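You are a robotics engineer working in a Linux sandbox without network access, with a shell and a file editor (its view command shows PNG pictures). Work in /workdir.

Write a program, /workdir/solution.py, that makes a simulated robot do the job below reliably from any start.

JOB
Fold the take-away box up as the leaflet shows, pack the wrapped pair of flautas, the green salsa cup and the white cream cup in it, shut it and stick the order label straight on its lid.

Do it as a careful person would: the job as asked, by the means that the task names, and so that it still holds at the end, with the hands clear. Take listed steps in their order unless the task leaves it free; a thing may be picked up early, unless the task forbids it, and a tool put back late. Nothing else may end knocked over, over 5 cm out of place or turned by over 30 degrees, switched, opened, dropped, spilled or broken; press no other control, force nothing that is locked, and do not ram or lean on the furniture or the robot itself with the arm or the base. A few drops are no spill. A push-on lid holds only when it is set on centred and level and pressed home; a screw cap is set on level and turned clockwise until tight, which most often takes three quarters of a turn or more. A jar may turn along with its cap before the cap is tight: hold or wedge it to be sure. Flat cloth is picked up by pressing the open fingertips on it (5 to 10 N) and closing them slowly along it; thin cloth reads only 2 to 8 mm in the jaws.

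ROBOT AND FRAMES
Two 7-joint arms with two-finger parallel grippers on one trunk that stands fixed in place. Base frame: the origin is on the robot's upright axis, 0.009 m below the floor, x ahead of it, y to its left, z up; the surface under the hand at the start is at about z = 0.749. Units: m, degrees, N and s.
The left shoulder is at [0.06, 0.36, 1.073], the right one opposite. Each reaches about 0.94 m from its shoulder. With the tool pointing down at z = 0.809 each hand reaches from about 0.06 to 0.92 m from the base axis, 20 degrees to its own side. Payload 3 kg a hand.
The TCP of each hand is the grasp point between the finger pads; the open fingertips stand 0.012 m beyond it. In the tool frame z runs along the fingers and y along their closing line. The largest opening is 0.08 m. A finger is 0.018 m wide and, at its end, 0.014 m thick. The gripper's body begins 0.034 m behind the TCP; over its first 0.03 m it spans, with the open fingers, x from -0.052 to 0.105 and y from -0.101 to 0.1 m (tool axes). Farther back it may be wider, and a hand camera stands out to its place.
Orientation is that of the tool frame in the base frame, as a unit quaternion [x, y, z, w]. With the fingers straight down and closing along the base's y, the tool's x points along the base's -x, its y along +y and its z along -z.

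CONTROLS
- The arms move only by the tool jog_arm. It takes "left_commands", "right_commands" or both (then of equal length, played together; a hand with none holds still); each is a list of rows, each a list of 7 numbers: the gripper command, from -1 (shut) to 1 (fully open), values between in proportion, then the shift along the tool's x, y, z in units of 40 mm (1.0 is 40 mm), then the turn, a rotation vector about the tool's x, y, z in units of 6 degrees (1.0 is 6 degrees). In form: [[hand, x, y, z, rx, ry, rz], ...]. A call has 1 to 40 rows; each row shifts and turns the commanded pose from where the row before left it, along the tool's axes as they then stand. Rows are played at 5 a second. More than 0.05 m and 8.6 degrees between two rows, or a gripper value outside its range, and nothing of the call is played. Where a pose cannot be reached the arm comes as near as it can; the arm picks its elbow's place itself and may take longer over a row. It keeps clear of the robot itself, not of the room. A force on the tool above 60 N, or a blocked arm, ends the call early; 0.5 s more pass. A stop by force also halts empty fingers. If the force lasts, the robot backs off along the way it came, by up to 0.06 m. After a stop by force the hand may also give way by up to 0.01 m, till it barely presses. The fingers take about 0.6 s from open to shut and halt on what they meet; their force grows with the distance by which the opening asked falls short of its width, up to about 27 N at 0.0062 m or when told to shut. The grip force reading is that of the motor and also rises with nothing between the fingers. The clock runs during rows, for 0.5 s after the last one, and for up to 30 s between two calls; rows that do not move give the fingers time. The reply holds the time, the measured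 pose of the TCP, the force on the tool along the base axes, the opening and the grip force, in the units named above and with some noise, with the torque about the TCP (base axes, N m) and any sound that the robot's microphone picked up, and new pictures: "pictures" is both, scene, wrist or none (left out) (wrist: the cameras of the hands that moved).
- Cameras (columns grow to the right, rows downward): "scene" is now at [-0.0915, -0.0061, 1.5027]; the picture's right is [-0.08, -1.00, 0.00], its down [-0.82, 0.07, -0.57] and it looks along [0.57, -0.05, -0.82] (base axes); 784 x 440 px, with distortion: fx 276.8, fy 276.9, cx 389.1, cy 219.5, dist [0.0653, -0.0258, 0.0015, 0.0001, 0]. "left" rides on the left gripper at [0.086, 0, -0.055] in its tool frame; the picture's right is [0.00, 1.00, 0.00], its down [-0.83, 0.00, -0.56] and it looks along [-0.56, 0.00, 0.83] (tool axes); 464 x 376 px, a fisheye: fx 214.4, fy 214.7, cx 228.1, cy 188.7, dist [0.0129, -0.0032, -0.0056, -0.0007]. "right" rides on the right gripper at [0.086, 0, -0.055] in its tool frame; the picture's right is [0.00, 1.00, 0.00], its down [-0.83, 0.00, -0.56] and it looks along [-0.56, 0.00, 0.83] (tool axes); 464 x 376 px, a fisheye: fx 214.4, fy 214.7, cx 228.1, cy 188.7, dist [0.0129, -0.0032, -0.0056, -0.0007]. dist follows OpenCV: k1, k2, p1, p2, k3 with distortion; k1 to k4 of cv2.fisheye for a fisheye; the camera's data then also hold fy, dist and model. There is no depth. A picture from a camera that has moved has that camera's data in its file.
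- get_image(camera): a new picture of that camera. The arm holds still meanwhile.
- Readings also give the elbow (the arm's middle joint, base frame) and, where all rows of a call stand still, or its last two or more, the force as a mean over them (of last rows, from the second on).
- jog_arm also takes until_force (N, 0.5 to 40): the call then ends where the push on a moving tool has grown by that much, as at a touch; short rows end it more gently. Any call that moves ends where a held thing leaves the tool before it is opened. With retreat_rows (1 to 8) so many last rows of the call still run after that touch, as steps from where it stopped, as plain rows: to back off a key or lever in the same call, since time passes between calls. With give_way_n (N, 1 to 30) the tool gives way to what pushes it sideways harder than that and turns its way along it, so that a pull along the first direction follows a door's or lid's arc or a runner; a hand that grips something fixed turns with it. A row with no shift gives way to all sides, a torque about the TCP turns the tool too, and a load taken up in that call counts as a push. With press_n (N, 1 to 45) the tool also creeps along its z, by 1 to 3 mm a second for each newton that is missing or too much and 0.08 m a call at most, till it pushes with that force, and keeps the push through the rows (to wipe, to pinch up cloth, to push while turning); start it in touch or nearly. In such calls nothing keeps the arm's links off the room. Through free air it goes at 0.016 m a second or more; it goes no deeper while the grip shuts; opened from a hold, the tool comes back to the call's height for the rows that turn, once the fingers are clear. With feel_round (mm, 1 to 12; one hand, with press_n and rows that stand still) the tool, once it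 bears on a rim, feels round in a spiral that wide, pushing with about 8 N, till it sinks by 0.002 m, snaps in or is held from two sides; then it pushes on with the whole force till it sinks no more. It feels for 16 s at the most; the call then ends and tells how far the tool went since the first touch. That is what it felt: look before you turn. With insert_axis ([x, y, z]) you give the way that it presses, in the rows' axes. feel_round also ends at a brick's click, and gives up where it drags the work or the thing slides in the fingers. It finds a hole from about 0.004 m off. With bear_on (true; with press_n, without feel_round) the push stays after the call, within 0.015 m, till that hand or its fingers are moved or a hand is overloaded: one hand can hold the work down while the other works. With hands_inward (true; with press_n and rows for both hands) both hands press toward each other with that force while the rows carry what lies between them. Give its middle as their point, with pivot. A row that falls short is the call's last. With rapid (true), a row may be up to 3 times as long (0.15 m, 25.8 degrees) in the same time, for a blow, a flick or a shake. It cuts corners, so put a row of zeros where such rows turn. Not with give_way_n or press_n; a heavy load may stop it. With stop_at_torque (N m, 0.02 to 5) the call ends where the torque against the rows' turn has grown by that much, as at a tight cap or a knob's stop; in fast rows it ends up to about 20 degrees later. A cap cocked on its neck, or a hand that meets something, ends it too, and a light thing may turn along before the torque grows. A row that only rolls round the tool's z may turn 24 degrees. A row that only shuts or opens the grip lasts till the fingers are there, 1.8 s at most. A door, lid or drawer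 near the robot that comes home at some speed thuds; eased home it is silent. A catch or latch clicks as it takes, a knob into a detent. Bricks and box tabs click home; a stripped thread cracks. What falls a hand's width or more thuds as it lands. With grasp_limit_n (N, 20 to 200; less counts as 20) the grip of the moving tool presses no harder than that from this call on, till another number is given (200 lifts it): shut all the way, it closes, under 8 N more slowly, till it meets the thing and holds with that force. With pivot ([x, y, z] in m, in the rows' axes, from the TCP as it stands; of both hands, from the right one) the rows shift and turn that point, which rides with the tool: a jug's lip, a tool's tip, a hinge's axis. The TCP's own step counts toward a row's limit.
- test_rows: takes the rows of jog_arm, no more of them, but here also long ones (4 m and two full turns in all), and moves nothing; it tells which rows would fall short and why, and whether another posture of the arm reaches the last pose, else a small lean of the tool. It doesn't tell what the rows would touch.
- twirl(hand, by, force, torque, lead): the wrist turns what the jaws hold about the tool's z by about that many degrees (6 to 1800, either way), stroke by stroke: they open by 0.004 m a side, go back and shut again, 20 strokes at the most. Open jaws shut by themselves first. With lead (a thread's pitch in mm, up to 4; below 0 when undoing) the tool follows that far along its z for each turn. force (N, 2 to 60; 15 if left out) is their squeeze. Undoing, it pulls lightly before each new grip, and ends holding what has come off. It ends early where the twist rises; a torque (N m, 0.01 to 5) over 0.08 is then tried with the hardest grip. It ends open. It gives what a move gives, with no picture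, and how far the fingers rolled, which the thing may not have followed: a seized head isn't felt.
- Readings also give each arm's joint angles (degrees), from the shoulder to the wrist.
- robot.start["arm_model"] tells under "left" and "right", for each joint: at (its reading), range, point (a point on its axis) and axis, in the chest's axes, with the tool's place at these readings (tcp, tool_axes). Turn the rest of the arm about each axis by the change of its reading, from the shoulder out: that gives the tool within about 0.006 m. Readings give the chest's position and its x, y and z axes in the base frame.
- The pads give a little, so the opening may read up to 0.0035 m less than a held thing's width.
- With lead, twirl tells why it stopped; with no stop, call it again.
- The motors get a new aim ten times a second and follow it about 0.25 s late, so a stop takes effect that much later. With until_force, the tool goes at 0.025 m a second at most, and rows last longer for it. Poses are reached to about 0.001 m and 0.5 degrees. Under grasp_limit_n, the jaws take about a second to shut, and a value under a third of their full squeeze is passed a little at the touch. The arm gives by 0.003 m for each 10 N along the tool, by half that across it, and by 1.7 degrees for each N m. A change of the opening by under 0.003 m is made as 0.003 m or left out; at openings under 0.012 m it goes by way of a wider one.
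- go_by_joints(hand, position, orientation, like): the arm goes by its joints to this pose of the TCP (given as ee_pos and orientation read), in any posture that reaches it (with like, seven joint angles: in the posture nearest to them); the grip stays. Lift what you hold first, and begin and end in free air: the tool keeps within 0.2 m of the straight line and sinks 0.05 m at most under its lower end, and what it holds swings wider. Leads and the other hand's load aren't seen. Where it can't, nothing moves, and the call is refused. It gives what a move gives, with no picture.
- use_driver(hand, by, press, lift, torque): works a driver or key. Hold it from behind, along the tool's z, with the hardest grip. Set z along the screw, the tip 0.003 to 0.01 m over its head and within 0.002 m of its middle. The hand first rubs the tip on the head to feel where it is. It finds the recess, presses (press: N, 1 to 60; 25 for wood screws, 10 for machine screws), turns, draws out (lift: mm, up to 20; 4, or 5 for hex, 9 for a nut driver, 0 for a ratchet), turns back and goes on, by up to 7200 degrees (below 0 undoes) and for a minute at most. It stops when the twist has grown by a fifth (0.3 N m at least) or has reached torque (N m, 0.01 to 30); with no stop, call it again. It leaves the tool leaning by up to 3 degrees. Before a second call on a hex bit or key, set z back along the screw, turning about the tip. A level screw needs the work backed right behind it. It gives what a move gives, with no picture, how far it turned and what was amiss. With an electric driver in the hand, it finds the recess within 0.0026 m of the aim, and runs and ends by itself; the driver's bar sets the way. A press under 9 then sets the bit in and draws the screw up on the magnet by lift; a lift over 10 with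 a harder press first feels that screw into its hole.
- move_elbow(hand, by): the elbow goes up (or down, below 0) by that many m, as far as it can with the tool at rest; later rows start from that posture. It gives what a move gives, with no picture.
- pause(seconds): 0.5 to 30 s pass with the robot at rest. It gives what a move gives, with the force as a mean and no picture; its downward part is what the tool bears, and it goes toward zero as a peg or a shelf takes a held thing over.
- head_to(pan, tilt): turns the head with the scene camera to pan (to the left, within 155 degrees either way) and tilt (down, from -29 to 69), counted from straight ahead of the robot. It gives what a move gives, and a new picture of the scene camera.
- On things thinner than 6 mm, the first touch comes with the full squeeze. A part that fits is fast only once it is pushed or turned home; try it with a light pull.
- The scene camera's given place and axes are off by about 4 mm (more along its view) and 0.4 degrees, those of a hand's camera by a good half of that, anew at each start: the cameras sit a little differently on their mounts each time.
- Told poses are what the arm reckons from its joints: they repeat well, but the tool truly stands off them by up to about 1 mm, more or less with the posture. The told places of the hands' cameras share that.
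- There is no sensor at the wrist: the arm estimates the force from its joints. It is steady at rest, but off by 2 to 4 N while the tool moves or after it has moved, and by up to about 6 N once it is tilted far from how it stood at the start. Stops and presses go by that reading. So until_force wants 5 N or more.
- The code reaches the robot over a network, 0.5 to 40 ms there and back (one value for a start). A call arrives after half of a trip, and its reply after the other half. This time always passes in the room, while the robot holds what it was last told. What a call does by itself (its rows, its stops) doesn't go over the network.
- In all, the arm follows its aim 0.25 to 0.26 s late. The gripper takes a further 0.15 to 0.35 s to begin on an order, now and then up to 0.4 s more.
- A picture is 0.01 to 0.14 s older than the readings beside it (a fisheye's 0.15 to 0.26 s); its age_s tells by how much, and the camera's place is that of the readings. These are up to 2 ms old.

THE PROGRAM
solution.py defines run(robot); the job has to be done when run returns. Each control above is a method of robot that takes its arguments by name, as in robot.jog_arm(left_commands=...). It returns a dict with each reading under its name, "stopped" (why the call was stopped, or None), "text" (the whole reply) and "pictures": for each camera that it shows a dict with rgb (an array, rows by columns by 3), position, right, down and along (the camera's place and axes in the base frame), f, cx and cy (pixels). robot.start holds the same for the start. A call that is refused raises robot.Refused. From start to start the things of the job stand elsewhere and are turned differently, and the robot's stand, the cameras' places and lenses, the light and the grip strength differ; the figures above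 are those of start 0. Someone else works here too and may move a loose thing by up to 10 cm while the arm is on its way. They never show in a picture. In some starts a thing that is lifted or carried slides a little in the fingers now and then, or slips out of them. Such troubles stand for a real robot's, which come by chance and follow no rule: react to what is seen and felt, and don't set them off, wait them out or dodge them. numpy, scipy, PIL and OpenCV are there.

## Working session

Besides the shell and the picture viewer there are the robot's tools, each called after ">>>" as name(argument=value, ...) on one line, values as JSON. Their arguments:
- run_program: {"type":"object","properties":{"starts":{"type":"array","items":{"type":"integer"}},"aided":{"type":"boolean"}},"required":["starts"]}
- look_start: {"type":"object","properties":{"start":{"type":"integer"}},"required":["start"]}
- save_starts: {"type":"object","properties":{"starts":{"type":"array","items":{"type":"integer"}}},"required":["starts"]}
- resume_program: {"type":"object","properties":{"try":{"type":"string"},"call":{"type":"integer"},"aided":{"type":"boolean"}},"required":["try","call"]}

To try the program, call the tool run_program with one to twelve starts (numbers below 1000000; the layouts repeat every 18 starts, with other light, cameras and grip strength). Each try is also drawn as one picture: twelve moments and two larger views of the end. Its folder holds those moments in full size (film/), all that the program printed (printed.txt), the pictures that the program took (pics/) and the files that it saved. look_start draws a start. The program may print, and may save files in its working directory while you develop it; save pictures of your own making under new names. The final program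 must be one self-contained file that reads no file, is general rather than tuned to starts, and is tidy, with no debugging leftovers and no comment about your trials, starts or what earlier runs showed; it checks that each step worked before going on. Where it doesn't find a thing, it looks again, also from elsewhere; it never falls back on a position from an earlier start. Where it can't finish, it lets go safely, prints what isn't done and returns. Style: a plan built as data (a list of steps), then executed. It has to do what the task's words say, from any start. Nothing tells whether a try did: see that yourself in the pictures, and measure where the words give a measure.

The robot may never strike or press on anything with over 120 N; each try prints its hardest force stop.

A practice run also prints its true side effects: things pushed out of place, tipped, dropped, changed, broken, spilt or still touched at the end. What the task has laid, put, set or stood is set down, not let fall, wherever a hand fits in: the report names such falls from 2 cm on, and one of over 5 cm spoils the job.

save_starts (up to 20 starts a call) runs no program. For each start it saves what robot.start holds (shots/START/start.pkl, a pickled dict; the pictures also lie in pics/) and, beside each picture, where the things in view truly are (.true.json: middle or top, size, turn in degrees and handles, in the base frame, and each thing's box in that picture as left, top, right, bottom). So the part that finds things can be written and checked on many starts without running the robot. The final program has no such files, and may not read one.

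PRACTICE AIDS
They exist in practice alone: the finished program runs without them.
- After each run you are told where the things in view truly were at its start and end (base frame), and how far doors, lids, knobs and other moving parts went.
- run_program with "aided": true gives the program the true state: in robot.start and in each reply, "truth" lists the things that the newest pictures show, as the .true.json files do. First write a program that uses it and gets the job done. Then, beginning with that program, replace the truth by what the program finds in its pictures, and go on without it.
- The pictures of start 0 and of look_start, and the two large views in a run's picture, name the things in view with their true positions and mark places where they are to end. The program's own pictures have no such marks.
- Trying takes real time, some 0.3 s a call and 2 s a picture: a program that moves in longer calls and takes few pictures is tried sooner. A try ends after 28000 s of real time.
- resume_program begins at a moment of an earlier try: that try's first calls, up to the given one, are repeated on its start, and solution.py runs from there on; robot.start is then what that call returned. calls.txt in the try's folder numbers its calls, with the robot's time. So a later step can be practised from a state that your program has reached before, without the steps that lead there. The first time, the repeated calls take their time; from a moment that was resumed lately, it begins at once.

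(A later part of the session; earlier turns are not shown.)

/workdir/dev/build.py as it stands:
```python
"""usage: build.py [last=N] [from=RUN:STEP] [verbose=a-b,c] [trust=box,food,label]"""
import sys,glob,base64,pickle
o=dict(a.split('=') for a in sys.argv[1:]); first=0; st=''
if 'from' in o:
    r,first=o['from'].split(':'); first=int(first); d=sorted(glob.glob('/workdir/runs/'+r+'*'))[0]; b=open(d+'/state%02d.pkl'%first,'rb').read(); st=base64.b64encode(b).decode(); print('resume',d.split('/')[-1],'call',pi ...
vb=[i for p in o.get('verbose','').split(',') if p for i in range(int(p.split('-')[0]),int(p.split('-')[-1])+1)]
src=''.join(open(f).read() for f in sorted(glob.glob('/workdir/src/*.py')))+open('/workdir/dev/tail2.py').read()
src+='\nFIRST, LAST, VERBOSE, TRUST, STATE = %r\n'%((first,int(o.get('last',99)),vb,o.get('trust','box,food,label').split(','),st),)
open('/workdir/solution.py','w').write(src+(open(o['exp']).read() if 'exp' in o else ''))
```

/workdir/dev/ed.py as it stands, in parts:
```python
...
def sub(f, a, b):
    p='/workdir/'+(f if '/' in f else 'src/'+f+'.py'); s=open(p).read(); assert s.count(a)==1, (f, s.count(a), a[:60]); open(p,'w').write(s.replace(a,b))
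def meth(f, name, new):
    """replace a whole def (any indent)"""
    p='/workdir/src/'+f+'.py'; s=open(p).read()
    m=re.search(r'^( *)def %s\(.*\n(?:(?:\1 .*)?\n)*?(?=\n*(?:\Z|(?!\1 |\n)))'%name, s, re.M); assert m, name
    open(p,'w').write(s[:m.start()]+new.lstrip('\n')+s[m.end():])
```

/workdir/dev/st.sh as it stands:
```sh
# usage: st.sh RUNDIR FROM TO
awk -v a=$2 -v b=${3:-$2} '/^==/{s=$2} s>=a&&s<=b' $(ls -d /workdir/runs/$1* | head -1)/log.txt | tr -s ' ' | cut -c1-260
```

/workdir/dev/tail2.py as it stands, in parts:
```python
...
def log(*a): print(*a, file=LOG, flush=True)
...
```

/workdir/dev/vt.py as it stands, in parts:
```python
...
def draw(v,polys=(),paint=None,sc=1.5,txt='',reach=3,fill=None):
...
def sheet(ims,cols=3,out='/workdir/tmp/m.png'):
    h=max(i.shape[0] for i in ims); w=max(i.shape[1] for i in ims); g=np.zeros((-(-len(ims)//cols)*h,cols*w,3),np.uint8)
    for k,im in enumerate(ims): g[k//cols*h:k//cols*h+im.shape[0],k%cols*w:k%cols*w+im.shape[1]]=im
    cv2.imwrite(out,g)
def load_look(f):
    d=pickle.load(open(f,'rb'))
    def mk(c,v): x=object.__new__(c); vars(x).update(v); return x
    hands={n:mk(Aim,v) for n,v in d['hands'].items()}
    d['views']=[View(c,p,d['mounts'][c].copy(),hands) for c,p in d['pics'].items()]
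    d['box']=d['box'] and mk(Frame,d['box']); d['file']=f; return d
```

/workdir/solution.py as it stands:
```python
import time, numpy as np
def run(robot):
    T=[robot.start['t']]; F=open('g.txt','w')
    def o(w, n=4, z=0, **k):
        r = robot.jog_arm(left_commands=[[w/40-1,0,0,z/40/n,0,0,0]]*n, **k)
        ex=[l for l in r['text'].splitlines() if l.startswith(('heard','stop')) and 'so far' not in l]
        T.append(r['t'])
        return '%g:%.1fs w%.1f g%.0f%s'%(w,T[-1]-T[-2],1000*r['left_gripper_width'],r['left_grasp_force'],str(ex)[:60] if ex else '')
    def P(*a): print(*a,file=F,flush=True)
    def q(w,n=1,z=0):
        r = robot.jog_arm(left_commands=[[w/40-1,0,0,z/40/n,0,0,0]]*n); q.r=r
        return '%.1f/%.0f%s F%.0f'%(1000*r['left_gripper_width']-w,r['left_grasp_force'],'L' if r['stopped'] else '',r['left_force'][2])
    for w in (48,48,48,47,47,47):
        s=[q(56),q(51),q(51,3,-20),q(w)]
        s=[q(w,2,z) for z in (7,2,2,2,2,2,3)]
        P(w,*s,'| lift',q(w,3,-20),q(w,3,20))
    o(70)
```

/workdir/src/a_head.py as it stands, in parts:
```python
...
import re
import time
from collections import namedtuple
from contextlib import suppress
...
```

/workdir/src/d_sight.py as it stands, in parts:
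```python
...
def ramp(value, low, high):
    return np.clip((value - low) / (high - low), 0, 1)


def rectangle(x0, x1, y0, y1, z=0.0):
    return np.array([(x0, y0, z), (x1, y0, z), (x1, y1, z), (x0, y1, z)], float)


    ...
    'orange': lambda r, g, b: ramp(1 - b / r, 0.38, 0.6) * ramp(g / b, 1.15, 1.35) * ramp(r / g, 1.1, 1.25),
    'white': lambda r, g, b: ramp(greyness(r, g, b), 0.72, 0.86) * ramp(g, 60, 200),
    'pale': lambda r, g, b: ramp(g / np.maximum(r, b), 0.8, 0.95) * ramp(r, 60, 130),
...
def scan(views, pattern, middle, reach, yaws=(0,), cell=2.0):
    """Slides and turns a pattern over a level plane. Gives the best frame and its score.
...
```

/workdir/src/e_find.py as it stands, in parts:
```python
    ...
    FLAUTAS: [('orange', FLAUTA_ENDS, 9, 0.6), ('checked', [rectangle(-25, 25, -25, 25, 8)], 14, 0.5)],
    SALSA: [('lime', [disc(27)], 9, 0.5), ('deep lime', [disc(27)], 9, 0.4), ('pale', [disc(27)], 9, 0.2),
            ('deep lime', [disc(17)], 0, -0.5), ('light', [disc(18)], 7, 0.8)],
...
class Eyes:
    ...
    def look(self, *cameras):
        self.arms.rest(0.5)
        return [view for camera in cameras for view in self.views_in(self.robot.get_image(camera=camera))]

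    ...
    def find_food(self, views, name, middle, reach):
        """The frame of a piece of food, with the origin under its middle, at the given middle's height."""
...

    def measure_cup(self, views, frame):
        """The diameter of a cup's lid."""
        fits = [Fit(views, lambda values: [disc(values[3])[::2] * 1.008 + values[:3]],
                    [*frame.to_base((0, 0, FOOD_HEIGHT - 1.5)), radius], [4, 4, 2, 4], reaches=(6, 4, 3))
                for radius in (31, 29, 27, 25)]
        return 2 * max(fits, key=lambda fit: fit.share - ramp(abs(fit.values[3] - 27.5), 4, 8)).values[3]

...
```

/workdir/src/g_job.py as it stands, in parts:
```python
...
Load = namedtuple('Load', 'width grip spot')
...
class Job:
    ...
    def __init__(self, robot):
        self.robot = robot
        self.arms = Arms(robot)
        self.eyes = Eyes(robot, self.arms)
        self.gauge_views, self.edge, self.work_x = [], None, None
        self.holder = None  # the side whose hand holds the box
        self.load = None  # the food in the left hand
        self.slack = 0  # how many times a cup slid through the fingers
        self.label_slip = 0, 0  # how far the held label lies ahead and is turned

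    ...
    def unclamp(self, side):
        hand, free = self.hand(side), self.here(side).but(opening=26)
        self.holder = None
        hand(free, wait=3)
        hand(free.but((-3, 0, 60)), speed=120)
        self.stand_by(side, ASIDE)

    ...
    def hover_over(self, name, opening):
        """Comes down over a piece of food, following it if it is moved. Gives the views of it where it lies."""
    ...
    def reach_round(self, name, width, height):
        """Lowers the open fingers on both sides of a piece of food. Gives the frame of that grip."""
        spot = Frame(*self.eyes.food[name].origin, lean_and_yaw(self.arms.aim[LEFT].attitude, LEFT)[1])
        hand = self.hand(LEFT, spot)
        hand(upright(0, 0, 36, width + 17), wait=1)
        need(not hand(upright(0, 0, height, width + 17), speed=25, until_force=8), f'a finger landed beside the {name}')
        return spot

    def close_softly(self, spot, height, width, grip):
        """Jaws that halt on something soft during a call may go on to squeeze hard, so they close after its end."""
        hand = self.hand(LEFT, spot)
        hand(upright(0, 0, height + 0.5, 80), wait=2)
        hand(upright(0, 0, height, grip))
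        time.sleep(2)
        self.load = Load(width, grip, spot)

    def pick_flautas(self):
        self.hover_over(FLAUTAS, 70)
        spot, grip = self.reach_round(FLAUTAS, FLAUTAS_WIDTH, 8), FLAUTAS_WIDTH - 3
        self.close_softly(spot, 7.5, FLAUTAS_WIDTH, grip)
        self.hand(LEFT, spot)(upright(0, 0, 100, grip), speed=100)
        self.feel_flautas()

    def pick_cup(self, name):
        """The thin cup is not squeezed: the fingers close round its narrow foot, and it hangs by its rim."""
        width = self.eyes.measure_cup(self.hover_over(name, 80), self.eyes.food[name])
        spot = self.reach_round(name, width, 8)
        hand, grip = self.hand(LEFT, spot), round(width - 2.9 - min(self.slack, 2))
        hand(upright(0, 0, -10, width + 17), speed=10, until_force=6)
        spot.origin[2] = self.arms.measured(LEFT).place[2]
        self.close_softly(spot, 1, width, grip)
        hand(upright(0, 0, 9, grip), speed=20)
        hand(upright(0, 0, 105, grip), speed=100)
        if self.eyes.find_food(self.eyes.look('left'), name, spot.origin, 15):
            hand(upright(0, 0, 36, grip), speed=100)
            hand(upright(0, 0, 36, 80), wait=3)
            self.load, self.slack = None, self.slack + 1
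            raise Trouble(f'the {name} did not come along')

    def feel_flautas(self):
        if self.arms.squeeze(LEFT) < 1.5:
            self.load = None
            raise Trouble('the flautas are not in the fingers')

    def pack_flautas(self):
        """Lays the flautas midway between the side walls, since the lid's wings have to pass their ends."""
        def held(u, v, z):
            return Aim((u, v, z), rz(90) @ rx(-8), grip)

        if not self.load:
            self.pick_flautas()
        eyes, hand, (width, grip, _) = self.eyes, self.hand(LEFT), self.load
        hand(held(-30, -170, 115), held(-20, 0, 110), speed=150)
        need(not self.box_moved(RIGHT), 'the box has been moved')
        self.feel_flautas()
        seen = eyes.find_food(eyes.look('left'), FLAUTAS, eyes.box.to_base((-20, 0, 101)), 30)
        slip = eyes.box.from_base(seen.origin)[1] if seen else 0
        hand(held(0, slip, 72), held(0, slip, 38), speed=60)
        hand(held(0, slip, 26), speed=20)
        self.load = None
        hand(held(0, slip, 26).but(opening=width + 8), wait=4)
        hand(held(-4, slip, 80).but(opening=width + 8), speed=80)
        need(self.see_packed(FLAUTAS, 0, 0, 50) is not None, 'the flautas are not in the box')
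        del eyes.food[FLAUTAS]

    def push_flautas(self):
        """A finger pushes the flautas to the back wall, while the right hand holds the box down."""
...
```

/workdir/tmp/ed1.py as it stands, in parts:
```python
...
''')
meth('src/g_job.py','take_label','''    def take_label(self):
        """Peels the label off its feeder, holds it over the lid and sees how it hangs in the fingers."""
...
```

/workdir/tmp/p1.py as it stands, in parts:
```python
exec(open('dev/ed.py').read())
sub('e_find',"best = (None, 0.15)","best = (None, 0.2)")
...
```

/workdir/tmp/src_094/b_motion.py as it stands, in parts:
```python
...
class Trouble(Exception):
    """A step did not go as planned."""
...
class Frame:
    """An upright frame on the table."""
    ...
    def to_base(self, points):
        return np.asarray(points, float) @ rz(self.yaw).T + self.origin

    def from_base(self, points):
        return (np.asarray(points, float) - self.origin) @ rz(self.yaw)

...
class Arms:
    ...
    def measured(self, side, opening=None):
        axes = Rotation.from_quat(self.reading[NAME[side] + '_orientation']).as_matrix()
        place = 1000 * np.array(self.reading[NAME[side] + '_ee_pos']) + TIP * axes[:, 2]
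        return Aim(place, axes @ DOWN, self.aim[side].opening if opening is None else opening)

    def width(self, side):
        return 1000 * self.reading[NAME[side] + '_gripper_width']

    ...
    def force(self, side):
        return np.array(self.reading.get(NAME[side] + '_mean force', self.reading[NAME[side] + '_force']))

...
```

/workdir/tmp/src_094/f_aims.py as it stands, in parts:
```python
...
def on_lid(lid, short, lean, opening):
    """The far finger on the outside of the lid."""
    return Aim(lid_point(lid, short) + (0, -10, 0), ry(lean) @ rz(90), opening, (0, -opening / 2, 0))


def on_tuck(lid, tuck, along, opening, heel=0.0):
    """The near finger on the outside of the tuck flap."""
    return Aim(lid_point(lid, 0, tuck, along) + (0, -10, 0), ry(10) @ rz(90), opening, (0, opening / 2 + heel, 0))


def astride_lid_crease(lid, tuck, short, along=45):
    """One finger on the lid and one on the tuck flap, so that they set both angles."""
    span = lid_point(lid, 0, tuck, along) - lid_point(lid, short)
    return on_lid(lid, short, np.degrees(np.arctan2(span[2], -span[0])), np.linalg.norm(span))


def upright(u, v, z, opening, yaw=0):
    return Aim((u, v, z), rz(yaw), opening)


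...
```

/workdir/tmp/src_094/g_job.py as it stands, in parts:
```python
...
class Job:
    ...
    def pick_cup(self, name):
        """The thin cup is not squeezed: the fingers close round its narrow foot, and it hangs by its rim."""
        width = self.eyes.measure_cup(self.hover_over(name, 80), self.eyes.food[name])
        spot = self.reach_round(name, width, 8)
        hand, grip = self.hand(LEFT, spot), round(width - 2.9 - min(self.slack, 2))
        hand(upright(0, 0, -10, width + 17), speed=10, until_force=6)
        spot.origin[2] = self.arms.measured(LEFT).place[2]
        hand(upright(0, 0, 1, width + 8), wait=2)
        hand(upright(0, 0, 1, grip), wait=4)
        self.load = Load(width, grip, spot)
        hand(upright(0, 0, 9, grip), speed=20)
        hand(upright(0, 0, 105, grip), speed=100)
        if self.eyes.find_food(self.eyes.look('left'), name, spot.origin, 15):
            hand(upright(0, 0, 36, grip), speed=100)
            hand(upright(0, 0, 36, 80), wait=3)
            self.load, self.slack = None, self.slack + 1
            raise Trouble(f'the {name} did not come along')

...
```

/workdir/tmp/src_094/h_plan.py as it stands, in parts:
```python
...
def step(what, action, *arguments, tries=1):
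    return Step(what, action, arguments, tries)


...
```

```bash
cd /workdir && cat > tmp/p2.py <<'E'
exec(open('dev/ed.py').read())
sub('a_head','import time\n','')
meth('g_job','close_softly','')
meth('g_job','feel_flautas','')
meth('g_job','pick_flautas','''
    def pick_flautas(self):
        self.hover_over(FLAUTAS, 70)
        spot, grip = self.reach_round(FLAUTAS, FLAUTAS_WIDTH, 8), FLAUTAS_WIDTH - (2 if self.slips < 2 else 4)
        hand = self.hand(LEFT, spot)
        hand(upright(0, 0, 8, grip), wait=4)
        self.load = Load(FLAUTAS_WIDTH, grip, spot)
        hand(upright(0, 0, 20, grip), speed=30)
        hand(upright(0, 0, 100, grip), speed=100)
''')
sub('g_job',"""        self.close_softly(spot, 1, width, grip)
""","""        hand(upright(0, 0, 1, width + 8), wait=2)
        hand(upright(0, 0, 1, grip), wait=4)
        self.load = Load(width, grip, spot)
""")
sub('g_job',"""        self.feel_flautas()
        seen = eyes.find_food(eyes.look('left'), FLAUTAS, eyes.box.to_base((-20, 0, 101)), 30)
        slip = eyes.box.from_base(seen.origin)[1] if seen else 0
""","""        slip = eyes.find_held_flautas(eyes.look('left'), Frame(*eyes.box.to_base((-20, 0, 115)), eyes.box.yaw))
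        if slip is None:
            self.load, self.slips = None, self.slips + 1
            raise Trouble('the flautas are not in the fingers')
""")
sub('g_job',"        del eyes.food[FLAUTAS]\n","        del eyes.food[FLAUTAS]\n        self.slips = 0\n")
sub('g_job',"self.slack = 0  # how many times a cup slid through the fingers","self.slips = 0  # how many times the food at hand slid out of the fingers")
s=open('src/g_job.py').read().replace('self.slack','self.slips'); s=re.sub(r'\n\n\n+(    def )',r'\n\n\1',s); open('src/g_job.py','w').write(s)
sub('d_sight',"""    'white': lambda""","""    'warm': lambda r, g, b: ramp(r / g, 0.95, 1.15),\n    'white': lambda""")
sub('e_find','''    def measure_cup(''','''    def find_held_flautas(self, views, grip):
        """How far the flautas, held over the box, have slid toward the camera."""
        frame, score = scan(views, PATTERNS['flautas end'], grip.origin, (4, 28), (grip.yaw,), 1.0)
        return grip.from_base(frame.origin)[1] if score > 0.25 else None

    def measure_cup(''')
sub('e_find',"    SALSA: [","    'flautas end': [('warm', [rectangle(-22, 22, 51, 69)], 0, 1.0), ('warm', [rectangle(-22, 22, 69, 81)], 0, -1.0)],\n    SALSA: [")
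E
python tmp/p2.py; diff tmp/src_094/g_job.py src/g_job.py | head -80; sh dev/st.sh 095_start61 29 33;  sh dev/st.sh 095_start62 31 33; cat src/f_aims.py | sed -n '/def behind_lid/,/^def round_label/p'
```

```text
27c27
<         self.slack = 0  # how many times a cup slid through the fingers
---
>         self.slips = 0  # how many times the food at hand slid out of the fingers
466c466
<             frame = eyes.find_food(eyes.look('left'), name, eyes.box.to_base((u, v, CARD)), reach, PACKED_PATTERNS)
---
>             frame = eyes.find_food(eyes.look('left'), name, eyes.box.to_base((u, v, CARD)), reach)
514,519c514,516
<         spot = self.reach_round(FLAUTAS, FLAUTAS_WIDTH, 8)
<         # An opening just under the width may make the jaws shut hard, so each order goes well under it.
<         for grip in (FLAUTAS_WIDTH - 4.3, FLAUTAS_WIDTH - 7.5):
<             self.hand(LEFT, spot)(upright(0, 0, 8, grip), wait=4)
<             if self.arms.squeeze(LEFT) > 2:
<                 break
---
>         spot, grip = self.reach_round(FLAUTAS, FLAUTAS_WIDTH, 8), FLAUTAS_WIDTH - (2 if self.slips < 2 else 4)
>         hand = self.hand(LEFT, spot)
>         hand(upright(0, 0, 8, grip), wait=4)
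521,522c518,519
<         self.hand(LEFT, spot)(upright(0, 0, 100, grip), speed=100)
<         self.feel_flautas()
---
>         hand(upright(0, 0, 20, grip), speed=30)
>         hand(upright(0, 0, 100, grip), speed=100)
528c525
<         hand, grip = self.hand(LEFT, spot), round(width - 2.9 - min(self.slack, 2))
---
>         hand, grip = self.hand(LEFT, spot), round(width - 2.9 - min(self.slips, 2))
539c536
<             self.load, self.slack = None, self.slack + 1
---
>             self.load, self.slips = None, self.slips + 1
542,546d538
<     def feel_flautas(self):
<         if self.arms.squeeze(LEFT) < 1.5:
<             self.load = None
<             raise Trouble('the flautas are not in the fingers')
< 
557,559c549,552
<         self.feel_flautas()
<         seen = eyes.find_food(eyes.look('left'), FLAUTAS, eyes.box.to_base((-20, 0, 101)), 30)
<         slip = eyes.box.from_base(seen.origin)[1] if seen else 0
---
>         slip = eyes.find_held_flautas(eyes.look('left'), Frame(*eyes.box.to_base((-20, 0, 115)), eyes.box.yaw))
>         if slip is None:
>             self.load, self.slips = None, self.slips + 1
>             raise Trouble('the flautas are not in the fingers')
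566a560
>         self.slips = 0
== 29 hold the right wall @316
 look 40 left right box[-1 -0 2] y-1 t0 BW=91 LLW=82 RLW=82 flaut[33 3 16] y0 t0 salsa[-26 -56 16] y-58 t0 cream[-25 35 16] y-59 t0
 box [474 -102 0] moved 1 err [0.2 0.2 0.2] L -57/nan
 t490 R[-40 -95 92] w27.9 
 look 41 left right box[-0 -0 2] y-0 t0 BW=90 RLW=82 flaut[34 4 16] y1 t0 salsa[-25 -56 16] y-57 t0 cream[-25 35 16] y-58 t0
 box [474 -102 -0] moved 0 err [ 0.4 0.2 -0. ] 
 t492 R[-40 -95 32] w27.9 
 t494 R[-40 -95 32] w9.4 g39 
 t495 R[-40 -95 32] w9.4 g39 
== 30 make room @326
 t495 R[-40 -95 34] w9.5 g39 
 t497 R[-40 -95 34] w9.5 g39 
 t498 R[-40 -95 32] w9.5 g39 
== 31 raise the lid @329
 t501 L[185 20 216] w59.8 
 t504 L[185 20 96] w59.8 
 t508 L[63 20 170] w59.8 
 t511 L[147 20 214] w59.8 
 t514 L[70 150 215] w79.7 
 look 42 left box[-0 1 2] y0 t0 BW=91 LLW=82 RLW=82 TF=70 flaut[34 4 16] y0 t0 salsa[-25 -56 17] y-57 t0 cream[-25 35 17] y-58 t0
 box [476 -20 -1] moved 1 err [ 0.5 -1.4 -0.8] L -24/nan TF 66/70
== 32 shut the lid @336
 t517 L[90 10 258] w61.7 
 t520 L[43 10 175] w61.7 
 t522 L[68 10 160] w39.8 g2 
 t523 L[68 10 150] w47.9 
 t525 R[-39 -95 32] w26.5 
 t526 R[-42 -95 92] w26.5 
 t528 R[-20 -205 170] w79.6 
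 by joints right [5 -8 9 154 46 36 -24] None
 t533 L[35 10 106] w65.0 
 t535 L[27 10 92] w61.9 g2 
 t537 L[20 10 81] d[0 -0 2] w71.5 g2 F[2 3 6] 
 t538 L[18 10 77] d[0 1 2] w79.9 F[3 0 6] 
 t540 L[12 10 65] d[9 -1 21] w79.9 stopped in row 8 (left hand): TOUCH 
 t541 L[12 10 105] w79.9 
TROUBLE the lid does not go down
 look 43 left right box[-11 2 2] y1 t0 BW=91 L=44 LLW=88 RLW=88 TF=73 flaut[23 5 16] y-0 t0 salsa[-36 -56 16] y-57 t0 cream[-37 37 16] y-57 t0
GAVE UP
== 31 raise the lid @319
 t486 L[185 20 214] w60.1 
 t488 L[185 20 94] w60.1 
 t493 L[63 20 170] w60.1 
 t496 L[147 20 214] w60.1 
 t499 L[70 150 215] w80.0 
 look 42 left box[-2 -0 2] y0 t0 BW=91 LLW=82 RLW=82 TF=70 flaut[32 11 16] y0 t0 salsa[-23 -53 15] y61 t0 cream[-23 31 15] y29 t0
 box [448 24 -1] moved 4 err [-0.5 -0.4 -1. ] L -25/nan TF 67/70
== 32 shut the lid @326
 t501 L[92 10 257] w62.0 
 t504 L[45 10 175] w62.0 
 t506 L[68 10 160] d[-0 -0 2] w39.7 
 t507 L[68 10 150] w47.1 
 t508 R[-36 -95 32] w26.4 
 t510 R[-39 -95 92] w26.4 
 t512 R[-20 -205 170] w80.0 
 by joints right [17 -12 4 157 47 34 -17] None
 t516 L[35 10 106] w74.4 
 t517 L[27 10 92] w69.8 
 t519 L[20 10 81] d[1 -0 4] w70.7 g4 F[2 0 6] 
 t520 L[18 10 77] d[1 -1 2] w80.0 
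 t522 L[12 10 65] d[1 -0 4] w79.4 F[1 2 10] 
 t524 L[12 10 105] w79.7 
== 33 check the lid @340
 t527 L[70 40 200] w79.7 
 by joints left [29 8 4 126 -1 46 -148] None
 look 43 left right box[-3 0 1] y1 t0 BW=91 L=91 RWT=88 flaut[32 12 16] y1 t0 salsa[-23 -54 15] y62 t0 cream[-24 32 15] y30 t0
 box [445 24 -1] moved 3 err [-0.3 -0. -0.9] L 91/91
def behind_lid(lid):
    return Aim(lid_point(lid) + (0, -20, -14), ry(5), 60, (9, 0, 0))


def on_lid(lid, short, lean, opening):
    """The far finger on the outside of the lid."""
    return Aim(lid_point(lid, short) + (0, -10, 0), ry(lean) @ rz(90), opening, (0, -opening / 2, 0))


def on_tuck(lid, tuck, along, opening, heel=0.0):
    """The near finger on the outside of the tuck flap."""
    return Aim(lid_point(lid, 0, tuck, along) + (0, -10, 0), ry(10) @ rz(90), opening, (0, opening / 2 + heel, 0))


def astride_lid_crease(lid, tuck, short, along=45):
    """One finger on the lid and one on the tuck flap, so that they set both angles."""
    span = lid_point(lid, 0, tuck, along) - lid_point(lid, short)
    return on_lid(lid, short, np.degrees(np.arctan2(span[2], -span[0])), np.linalg.norm(span))


def upright(u, v, z, opening, yaw=0):
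    return Aim((u, v, z), rz(yaw), opening)


def looking_at(side, place, z):
    """In the base frame: the open hand over a place, or beyond it where that is too near the shoulder."""
    x, y = place[:2] - SHOULDER[side]
    return upright(*SHOULDER[side] + (max(x + 10, np.sqrt(max(350 ** 2 - y ** 2, 0))), y), z, 80)


def round_about(place, step=110):
    """A place, and four others around it."""
    return [np.add(place, (x * step, y * step, 0)) for x, y in ((0, 0), (1, 0), (0, 1), (-1, 0), (0, -1))]


def round_label(place, dip=0, roll=0, opening=0):
```

```bash
cd /workdir && grep -n "TUCKING" -A2 src/f_aims.py src/c_box.py | head; cat src/c_box.py; python dev/build.py from=095_start61:32 last=33 verbose=32 trust=
```

```text
src/f_aims.py:131:TUCKING = ((42, 106, 76, 45), (48, 113, 76, 45), (54, 118, 75, 45), (60, 118, 74, 45), (65, 117, 74, 42), (70, 113, 74, 35))
src/f_aims.py-132-BESIDE_LID = Aim((70, -150, 215), rx(20) @ rz(90), 80)
src/f_aims.py-133-OVER_LID = upright(70, -40, 200, 80, 180)

# ---------------------------------------------------------------- the box's cut

CARD = 2.6
HALF_DEPTH, HALF_WIDTH, WALL = 61.5, 98.3, 63.0


def cut_pattern():
    """The panels of the flat blank: name -> (parent, point on the crease, crease axis, outline)."""
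    def both_sides(half):
        return half + [(u, -v) for u, v in reversed(half)]

    def both_ends(half):
        return half + [(-u, v) for u, v in reversed(half)]

    panels = {
        'floor': (None, None, None, both_sides([(-61.5, 98.3), (61.5, 98.3)])),
        'front': ('floor', (-61.5, 0), (0, 1), both_sides([(-114.5, 3), (-118, 8), (-124.5, 10), (-124.5, 95), (-61.5, 95)])),
        'back': ('floor', (61.5, 0), (0, -1), both_sides([(61.5, 95), (124.5, 95)])),
        'lid': ('back', (124.5, 0), (0, -1), both_sides([(124.5, 87), (244, 87)])),
        'tuck': ('lid', (244, 0), (0, -1), both_sides([(244, 81), (284, 81), (294, 76), (300, 65)])),
    }
    ear = [(63.5, 95), (63.5, 150), (105, 150), (119, 127), (121, 95)]
    wing = [(127.5, 87), (131, 100), (137, 110), (147, 120), (160, 130), (177, 140), (218, 140), (237, 87)]
    for side, name in NAME.items():
        for panel, parent, crease, outline in (
                ('front ear', 'front', 95, [(-u, v) for u, v in ear]),
                ('back ear', 'back', 95, ear),
                ('wing', 'lid', 87, wing),
                ('outer', 'floor', 98.3, both_ends([(61.5, 98.3), (61.5, 161.3)])),
                ('top', name + ' outer', 161.3, both_ends([(58, 161.3), (58, 168)])),
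                ('inner', name + ' top', 168, both_ends([(58, 168), (55.5, 227.5)]))):
            panels[f'{name} {panel}'] = (parent, (0, side * crease), (side, 0), [(u, side * v) for u, v in outline])
    return panels


PANELS = cut_pattern()


def folded(angles, skin=0.0):
    """The panels' outlines in the box frame, so far off the card's middle, with the creases bent by these angles."""
    placed, outlines = {}, []
    for name, (parent, crease, axis, outline) in PANELS.items():
        turn, shift = np.eye(3), np.array([0, 0, CARD / 2])
        if parent:
            bend = ry(axis[1] * angles.get(name, 0)) if axis[1] else rx(axis[0] * angles.get(name, 0))
            turn, shift = placed[parent]
            turn, shift = turn @ bend, shift + turn @ (np.eye(3) - bend) @ (*crease, 0)
        placed[name] = turn, shift
        outlines.append(np.array(outline, float) @ turn[:, :2].T + shift + skin * turn[:, 2])
    return outlines

resume 095_start61 call 336
```

```bash
cd /workdir && sed -i 's/    if spy.fake: globals()\[.need.\] = job.feel_flautas = lambda \*a: None/    if spy.fake: globals()["need"] = lambda *a: None; E.find_held_flautas = lambda *a: 0/' dev/tail2.py && cat > tmp/e108.py <<'E'

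def shut(self):
    hand, lid, tuck = self.hand(LEFT), self.eyes.creases['lid'], self.eyes.creases['tuck']
    above = on_tuck(lid, tuck, 51, 62, 13.5).but((14, 0, 16))
    hand(above.but((0, 0, 30)))
    hand(above, on_tuck(lid + 3, 90, 51, 62, 13.5), on_tuck(lid + 8, 112, 51, 62, 13.5), speed=60)
    hand(on_tuck(-8, 114, 39, 55), astride_lid_crease(-3, 112, 24, 39), speed=40, ease=True, wait=2)
    hand(astride_lid_crease(-3, 112, 34), speed=40, ease=True)
    self.unclamp(RIGHT)
    hand(*[astride_lid_crease(lid, 106, 36 + lid) for lid in (12, 22, 34)], speed=35, ease=True)
    self.eyes.look('right')
    way = [astride_lid_crease(lid, tuck, short, along) for lid, tuck, short, along in TUCKING]
    for a in way[:3]: hand(a, speed=35, ease=True)
    self.eyes.look('right', 'left')
    for a in way[3:] + [astride_lid_crease(74, 109, 74, 27), on_lid(75, 74, -3, 80)]:
        hand(a, speed=25, ease=True); self.eyes.look('right', 'left')
    for a in [on_lid(77, 72, 14, 80), *[on_lid(lid, 70, 24, 80) for lid in (80, 85)]]:
        j = hand(a, speed=25, until_force=20); self.eyes.look('right', 'left', 'scene')
        if j: break
PLAN[32] = step('shut', shut)
E
python dev/build.py from=095_start61:32 last=32 trust= exp=tmp/e108.py
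```

```text
resume 095_start61 call 336
```

>>> resume_program(try="095_start61", call=336, aided=true)

```text
start 61: the program ran to its end; ended at 554 s after 52 calls; force stops 0; side effects: order box lid is still touched; picture: runs/108_start61/film.png
truly, at the start (base frame, m): take-away box middle [0.571, -0.103, 0.742], turned -148.0 degrees; wrapped pair of flautas middle [0.519, 0.273, 0.761], turned 2.0 degrees; take-away box inside top [0.573, -0.106, 0.743], turned -148.0 degrees; green salsa cup middle [0.48, 0.174, 0.761], turned 2.0 degrees; white cream cup middle [0.565, 0.177, 0.761], turned 2.0 degrees; order label middle [0.439, -0.562, 0.815], turned -115.0 degrees; pink prep board middle [0.521, 0.217, 0.744], turned 2.0 degrees; take-away box right lid wing middle [0.574, -0.318, 0.742], turned to 0.0 degrees (shut 90.0, open 0.0); take-away box right back ear middle [0.515, -0.245, 0.742], turned to 0.0 degrees (shut 90.0, open 0.0); take-away box lid middle [0.668, -0.26, 0.742], turned to 0.0 degrees (shut 90.0, open 0.0); take-away box back wall middle [0.62, -0.182, 0.742], turned to -0.0 degrees (shut 90.0, open 0.0); take-away box right outer wall middle [0.46, -0.171, 0.742], turned to 0.0 degrees (shut 90.0, open 0.0); take-away box right wall top middle [0.431, -0.189, 0.742], turned to 0.0 degrees (shut 90.0, open 0.0); take-away box right inner wall middle [0.401, -0.207, 0.742], turned to 0.0 degrees (shut 90.0, open 0.0); take-away box tuck flap middle [0.714, -0.335, 0.742], turned to -0.0 degrees (shut 90.0, open 0.0); take-away box left front ear middle [0.627, 0.04, 0.742], turned to -0.0 degrees (shut 90.0, open 0.0)
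truly, at the end (base frame, m): green salsa cup middle [0.446, -0.076, 0.756], turned 32.0 degrees; order label middle [0.439, -0.562, 0.815], turned -115.0 degrees; take-away box lid middle [0.473, -0.019, 0.808], turned to 85.3 degrees (shut 90.0, open 0.0); take-away box tuck flap middle [0.413, -0.018, 0.784], turned to 94.1 degrees (shut 90.0, open 0.0); take-away box front wall middle [0.41, -0.018, 0.773], turned to 89.4 degrees (shut 90.0, open 0.0); take-away box left wall top middle [0.474, 0.076, 0.805], turned to 89.9 degrees (shut 90.0, open 0.0); take-away box left lid wing middle [0.471, 0.068, 0.785], turned to 88.9 degrees (shut 90.0, open 0.0); take-away box back wall middle [0.533, -0.02, 0.773], turned to 91.2 degrees (shut 90.0, open 0.0); take-away box left inner wall middle [0.474, 0.072, 0.774], turned to 89.5 degrees (shut 90.0, open 0.0); take-away box right wall top middle [0.471, -0.114, 0.805], turned to 89.8 degrees (shut 90.0, open 0.0); take-away box right lid wing middle [0.469, -0.106, 0.785], turned to 88.9 degrees (shut 90.0, open 0.0); take-away box left outer wall middle [0.474, 0.079, 0.773], turned to 89.6 degrees (shut 90.0, open 0.0); take-away box right inner wall middle [0.471, -0.11, 0.774], turned to 89.6 degrees (shut 90.0, open 0.0); take-away box right outer wall middle [0.471, -0.118, 0.773], turned to 89.6 degrees (shut 90.0, open 0.0); pink prep board middle [0.521, 0.217, 0.744], turned 2.0 degrees; label feeder middle [0.462, -0.573, 0.778], turned -115.0 degrees
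truly, parts that move: take-away box right lid wing turns from 90 (shut) to 0 (open) degrees: 0 at the start, 0 to 146.8 on the way, 88.9 at the end; take-away box right back ear turns from 90 (shut) to 0 (open) degrees: 0 at the start, 0 to 131.7 on the way, 89.5 at the end; take-away box lid turns from 90 (shut) to 0 (open) degrees: 0 at the start, -99.7 to 85.3 on the way, 85.3 at the end; take-away box back wall turns from 90 (shut) to 0 (open) degrees: -0 at the start, -0 to 136.1 on the way, 91.2 at the end; take-away box right outer wall turns from 90 (shut) to 0 (open) degrees: 0 at the start, 0 to 90.7 on the way, 89.6 at the end; take-away box right wall top turns from 90 (shut) to 0 (open) degrees: 0 at the start, 0 to 98.7 on the way, 89.8 at the end; take-away box right inner wall turns from 90 (shut) to 0 (open) degrees: 0 at the start, 0 to 109.1 on the way, 89.6 at the end; take-away box tuck flap turns from 90 (shut) to 0 (open) degrees: -0 at the start, -0 to 124.7 on the way, 94.1 at the end
```

```bash
cd /workdir && sh dev/st.sh 108 32; cat > tmp/v5.py <<'E'
exec(open('/workdir/dev/vt.py').read())
ims=[]
for f in sorted(glob.glob('runs/108*/look*.pkl'))[1:9]:
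    d=load_look(f); v=[v for v in d['views'] if v.camera=='left'][0]; ims.append(draw(v,sc=1,txt=f[-11:]))
sheet(ims,4)
E
python tmp/v5.py; grep -n "^33[6-9]\|^34\|^35" runs/095_start61/calls.txt | cut -c1-200 | tail -12
```

```text
== 32 shut @336
 t517 L[90 10 258] w61.7 
 t519 L[43 10 175] w61.7 
 t521 L[68 10 160] w39.6 
 t522 L[68 10 150] w47.9 
 t524 R[-39 -95 32] w26.5 
 t525 R[-42 -95 92] w26.5 
 t526 R[-20 -205 170] w79.6 
 by joints right [4 -8 10 154 46 37 -24] None
 t532 L[35 10 106] w72.0 
 look 0 right box[-2 1 2] y1 t0 BW=91 L=31 LLW=85 RLW=85 TF=110 flaut[32 6 16] y1 t0 salsa[-26 -55 16] y-57 t0 cream[-26 36 16] y-57 t0
 t534 L[34 10 97] w79.2 
 t535 L[31 10 94] w73.4 
 t536 L[27 10 92] w67.3 
 look 1 right left box[1 1 2] y-0 t0 BW=91 L=52 LLW=88 RLW=88 TF=121 flaut[34 5 16] y-0 t0 salsa[-25 -55 16] y-57 t0 cream[-24 36 16] y-57 t0
 t538 L[23 10 88] w67.7 
 look 2 right left box[1 1 2] y-0 t0 BW=91 L=59 LLW=88 RLW=88 TF=120 flaut[35 5 16] y-0 t0 salsa[-24 -55 16] y-57 t0 cream[-24 36 16] y-57 t0
 t540 L[21 10 85] d[1 1 2] w67.5 g2 F[-0 2 5] 
 look 3 right left box[0 1 2] y-0 t0 BW=91 L=62 LLW=88 RLW=88 TF=119 flaut[34 5 16] y-0 t0 salsa[-25 -56 16] y-57 t0 cream[-24 36 16] y-57 t0
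 t542 L[20 10 81] d[1 1 2] w71.3 g3 F[2 0 8] 
 look 4 right left box[1 1 2] y-0 t0 BW=91 L=65 TF=114 flaut[34 5 16] y-0 t0 salsa[-25 -56 16] y-57 t0 cream[-24 36 16] y-57 t0
 t544 L[19 10 78] d[1 0 3] w71.3 g3 F[1 1 8] 
 look 5 right left box[0 1 2] y-0 t0 BW=91 L=68 TF=112 flaut[34 5 16] y-0 t0 salsa[-25 -56 16] y-57 t0 cream[-25 36 16] y-57 t0
 t546 L[18 10 77] w79.9 
 look 6 right left box[-1 1 2] y-0 t0 BW=91 L=71 TF=102 flaut[33 5 16] y-0 t0 salsa[-26 -56 16] y-57 t0 cream[-26 36 16] y-57 t0
 t548 L[16 10 76] w79.9 
 look 7 right left scene box[-3 1 2] y-0 t0 BW=91 L=74 TF=101 flaut[32 5 16] y-0 t0 salsa[-28 -56 16] y-57 t0 cream[-27 36 16] y-57 t0
 t551 L[13 10 74] d[2 0 2] w79.9 
 look 8 right left scene box~[-3 2] y0 BW=91 L=78 TF=99 salsa[-29 -56 16] y-57 t0
 t552 L[13 10 70] d[2 0 3] w79.7 F[2 2 6] 
 look 9 right left scene box~[-3 2] y0 BW=91 L=85 TF=94 salsa[-29 -56 16] y-57 t0
END box[-3 1 2] y-0 t0 BW=91 L=85 TF=94 flaut[32 5 16] y-0 t0 salsa[-29 -56 16] y-57 t0 cream[-27 36 16] y-57 t0
342:342 526.2 s jog_arm
343:343 527.7 s jog_arm
344:344 529.6 s go_by_joints
345:345 532.9 s jog_arm
346:346 535.0 s jog_arm
347:347 536.8 s jog_arm
348:348 538.0 s jog_arm
349:349 540.1 s jog_arm
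350:350 541.2 s jog_arm
351:351 542.2 s pause
352:352 542.2 s get_image
353:353 542.3 s get_image
```

View /workdir/tmp/m.png

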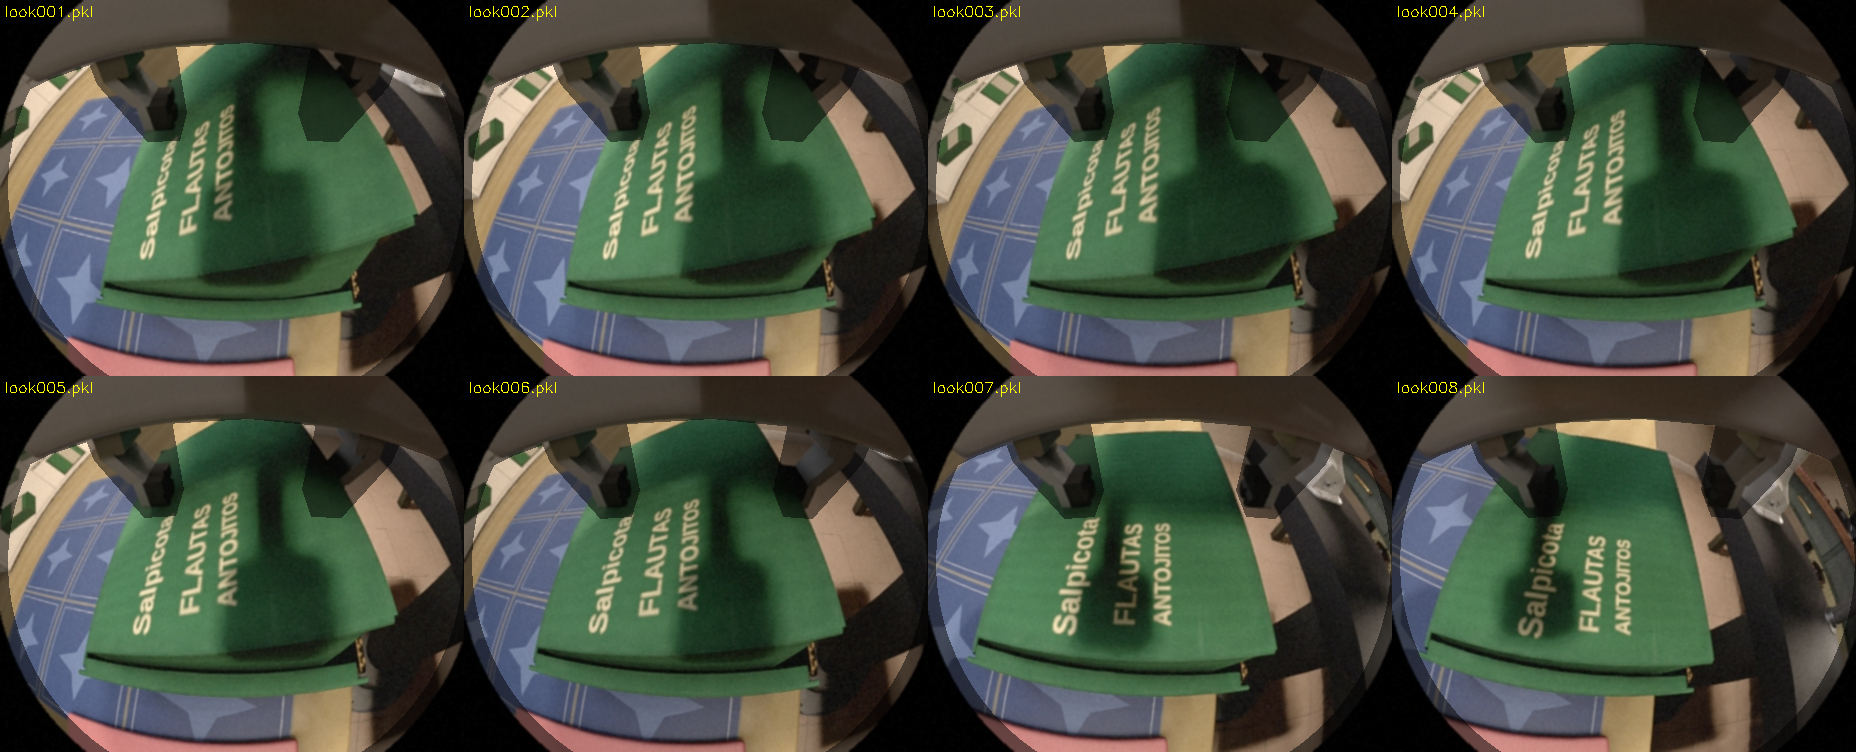

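```bash
cd /workdir && cat > tmp/e109.py <<'E'

def shut(self):
    self.eyes.look('right', 'left', 'scene')
    log(self.arms.width(LEFT), self.eyes.box.from_base(self.arms.measured(LEFT).place), self.arms.force(LEFT))
PLAN[32] = step('shut', shut)
E
python dev/build.py from=095_start61:32 last=32 trust= exp=tmp/e109.py
```

```text
resume 095_start61 call 336
```

>>> resume_program(try="095_start61", call=348, aided=true)

```text
start 61: the program ran to its end; ended at 539 s after 4 calls; force stops 0; side effects: order box lid is still touched; order box flap is still touched; picture: runs/109_start61/film.png
truly, at the start (base frame, m): take-away box middle [0.571, -0.103, 0.742], turned -148.0 degrees; wrapped pair of flautas middle [0.519, 0.273, 0.761], turned 2.0 degrees; take-away box inside top [0.573, -0.106, 0.743], turned -148.0 degrees; green salsa cup middle [0.48, 0.174, 0.761], turned 2.0 degrees; white cream cup middle [0.565, 0.177, 0.761], turned 2.0 degrees; order label middle [0.439, -0.562, 0.815], turned -115.0 degrees; pink prep board middle [0.521, 0.217, 0.744], turned 2.0 degrees; take-away box right lid wing middle [0.574, -0.318, 0.742], turned to 0.0 degrees (shut 90.0, open 0.0); take-away box right back ear middle [0.515, -0.245, 0.742], turned to 0.0 degrees (shut 90.0, open 0.0); take-away box lid middle [0.668, -0.26, 0.742], turned to 0.0 degrees (shut 90.0, open 0.0); take-away box back wall middle [0.62, -0.182, 0.742], turned to -0.0 degrees (shut 90.0, open 0.0); take-away box right outer wall middle [0.46, -0.171, 0.742], turned to 0.0 degrees (shut 90.0, open 0.0); take-away box right wall top middle [0.431, -0.189, 0.742], turned to 0.0 degrees (shut 90.0, open 0.0); take-away box right inner wall middle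 [0.401, -0.207, 0.742], turned to 0.0 degrees (shut 90.0, open 0.0); take-away box tuck flap middle [0.714, -0.335, 0.742], turned to -0.0 degrees (shut 90.0, open 0.0); take-away box left front ear middle [0.627, 0.04, 0.742], turned to -0.0 degrees (shut 90.0, open 0.0)
truly, at the end (base frame, m): take-away box middle [0.471, -0.019, 0.742], turned -91.0 degrees; green salsa cup middle [0.445, -0.076, 0.756], turned 32.0 degrees; order label middle [0.439, -0.562, 0.815], turned -115.0 degrees; take-away box lid middle [0.475, -0.019, 0.825], turned to 68.9 degrees (shut 90.0, open 0.0); take-away box tuck flap middle [0.416, -0.018, 0.817], turned to 104.4 degrees (shut 90.0, open 0.0); take-away box front wall middle [0.409, -0.018, 0.773], turned to 89.5 degrees (shut 90.0, open 0.0); take-away box left lid wing middle [0.467, 0.069, 0.803], turned to 88.5 degrees (shut 90.0, open 0.0); take-away box left wall top middle [0.472, 0.076, 0.805], turned to 89.8 degrees (shut 90.0, open 0.0); take-away box back wall middle [0.532, -0.02, 0.773], turned to 91.2 degrees (shut 90.0, open 0.0); take-away box right lid wing middle [0.465, -0.106, 0.803], turned to 88.5 degrees (shut 90.0, open 0.0); take-away box left outer wall middle [0.472, 0.08, 0.773], turned to 89.6 degrees (shut 90.0, open 0.0); take-away box right wall top middle [0.47, -0.114, 0.805], turned to 89.6 degrees (shut 90.0, open 0.0); take-away box right outer wall middle [0.47, -0.117, 0.773], turned to 89.6 degrees (shut 90.0, open 0.0); pink prep board middle [0.521, 0.217, 0.744], turned 2.0 degrees; label feeder middle [0.462, -0.573, 0.778], turned -115.0 degrees
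truly, parts that move: take-away box right lid wing turns from 90 (shut) to 0 (open) degrees: 0 at the start, 0 to 88.6 on the way, 88.5 at the end; take-away box right back ear turns from 90 (shut) to 0 (open) degrees: 0 at the start, 0 to 0 on the way, 0 at the end; take-away box lid turns from 90 (shut) to 0 (open) degrees: 0 at the start, -26.7 to 69 on the way, 68.9 at the end; take-away box back wall turns from 90 (shut) to 0 (open) degrees: -0 at the start, -0 to 91.2 on the way, 91.2 at the end; take-away box right outer wall turns from 90 (shut) to 0 (open) degrees: 0 at the start, 0 to 89.6 on the way, 89.6 at the end; take-away box right wall top turns from 90 (shut) to 0 (open) degrees: 0 at the start, 0 to 89.7 on the way, 89.6 at the end; take-away box right inner wall turns from 90 (shut) to 0 (open) degrees: 0 at the start, 0 to 91.4 on the way, 91.2 at the end; take-away box tuck flap turns from 90 (shut) to 0 (open) degrees: -0 at the start, -0 to 129 on the way, 104.4 at the end
```

```bash
cd /workdir && sh dev/st.sh 109 32; cat > tmp/v5.py <<'E'
exec(open('/workdir/dev/vt.py').read())
ims=[]
for f in sorted(glob.glob('runs/109*/look*.pkl')):
    d=load_look(f); ims+=[draw(v,sc=1.6,txt=f[-11:]) for v in d['views'] if v.camera!='scene']
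sheet(ims,2)
E
python tmp/v5.py
```

```text
== 32 shut @336
 look 0 right left scene box[-5 1 2] y-0 t0 BW=91 L=69 TF=104 flaut[28 4 16] y-0 t0 salsa[-30 -56 16] y-57 t0 cream[-30 36 16] y-57 t0
79.9 [-21. 10.7 76.6] [2.7 0.7 4.8]
END box[-5 1 2] y-0 t0 BW=91 L=69 TF=104 flaut[28 4 16] y-0 t0 salsa[-30 -56 16] y-57 t0 cream[-30 36 16] y-57 t0
```

View /workdir/tmp/m.png

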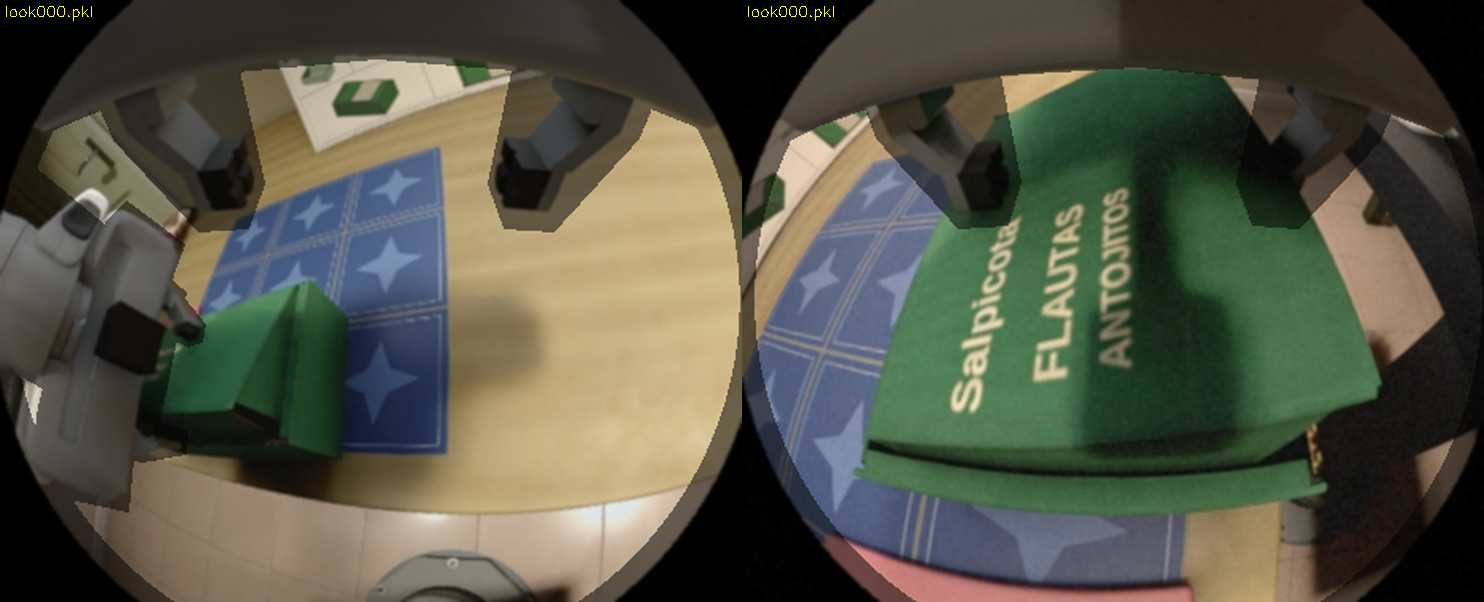

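```bash
cd /workdir && cat > tmp/e110.py <<'E'

def shut(self):
    hand = self.hand(LEFT)
    self.arms.aim[LEFT] = self.eyes.box.aim(astride_lid_crease(*TUCKING[-1]).on(LEFT))
    self.arms.aim[RIGHT] = self.arms.measured(RIGHT, 80)
    self.eyes.look('left')
    hand(astride_lid_crease(74, 109, 74, 27), on_lid(75, 74, -3, 80), speed=25, ease=True)
    self.eyes.look('left')
    for a in (on_lid(80, 75, 0, 80), on_lid(86, 75, 3, 80), on_lid(89, 73, 12, 80), on_lid(91, 70, 24, 80)):
        hand(a, speed=25, until_force=30); self.eyes.look('left', 'right')
    hand(on_lid(91, 70, 24, 80).but((0, 0, 40)), speed=40); self.eyes.look('left', 'right')
PLAN[32] = step('shut', shut)
E
python dev/build.py from=095_start61:32 last=32 trust= exp=tmp/e110.py
```

```text
resume 095_start61 call 336
```

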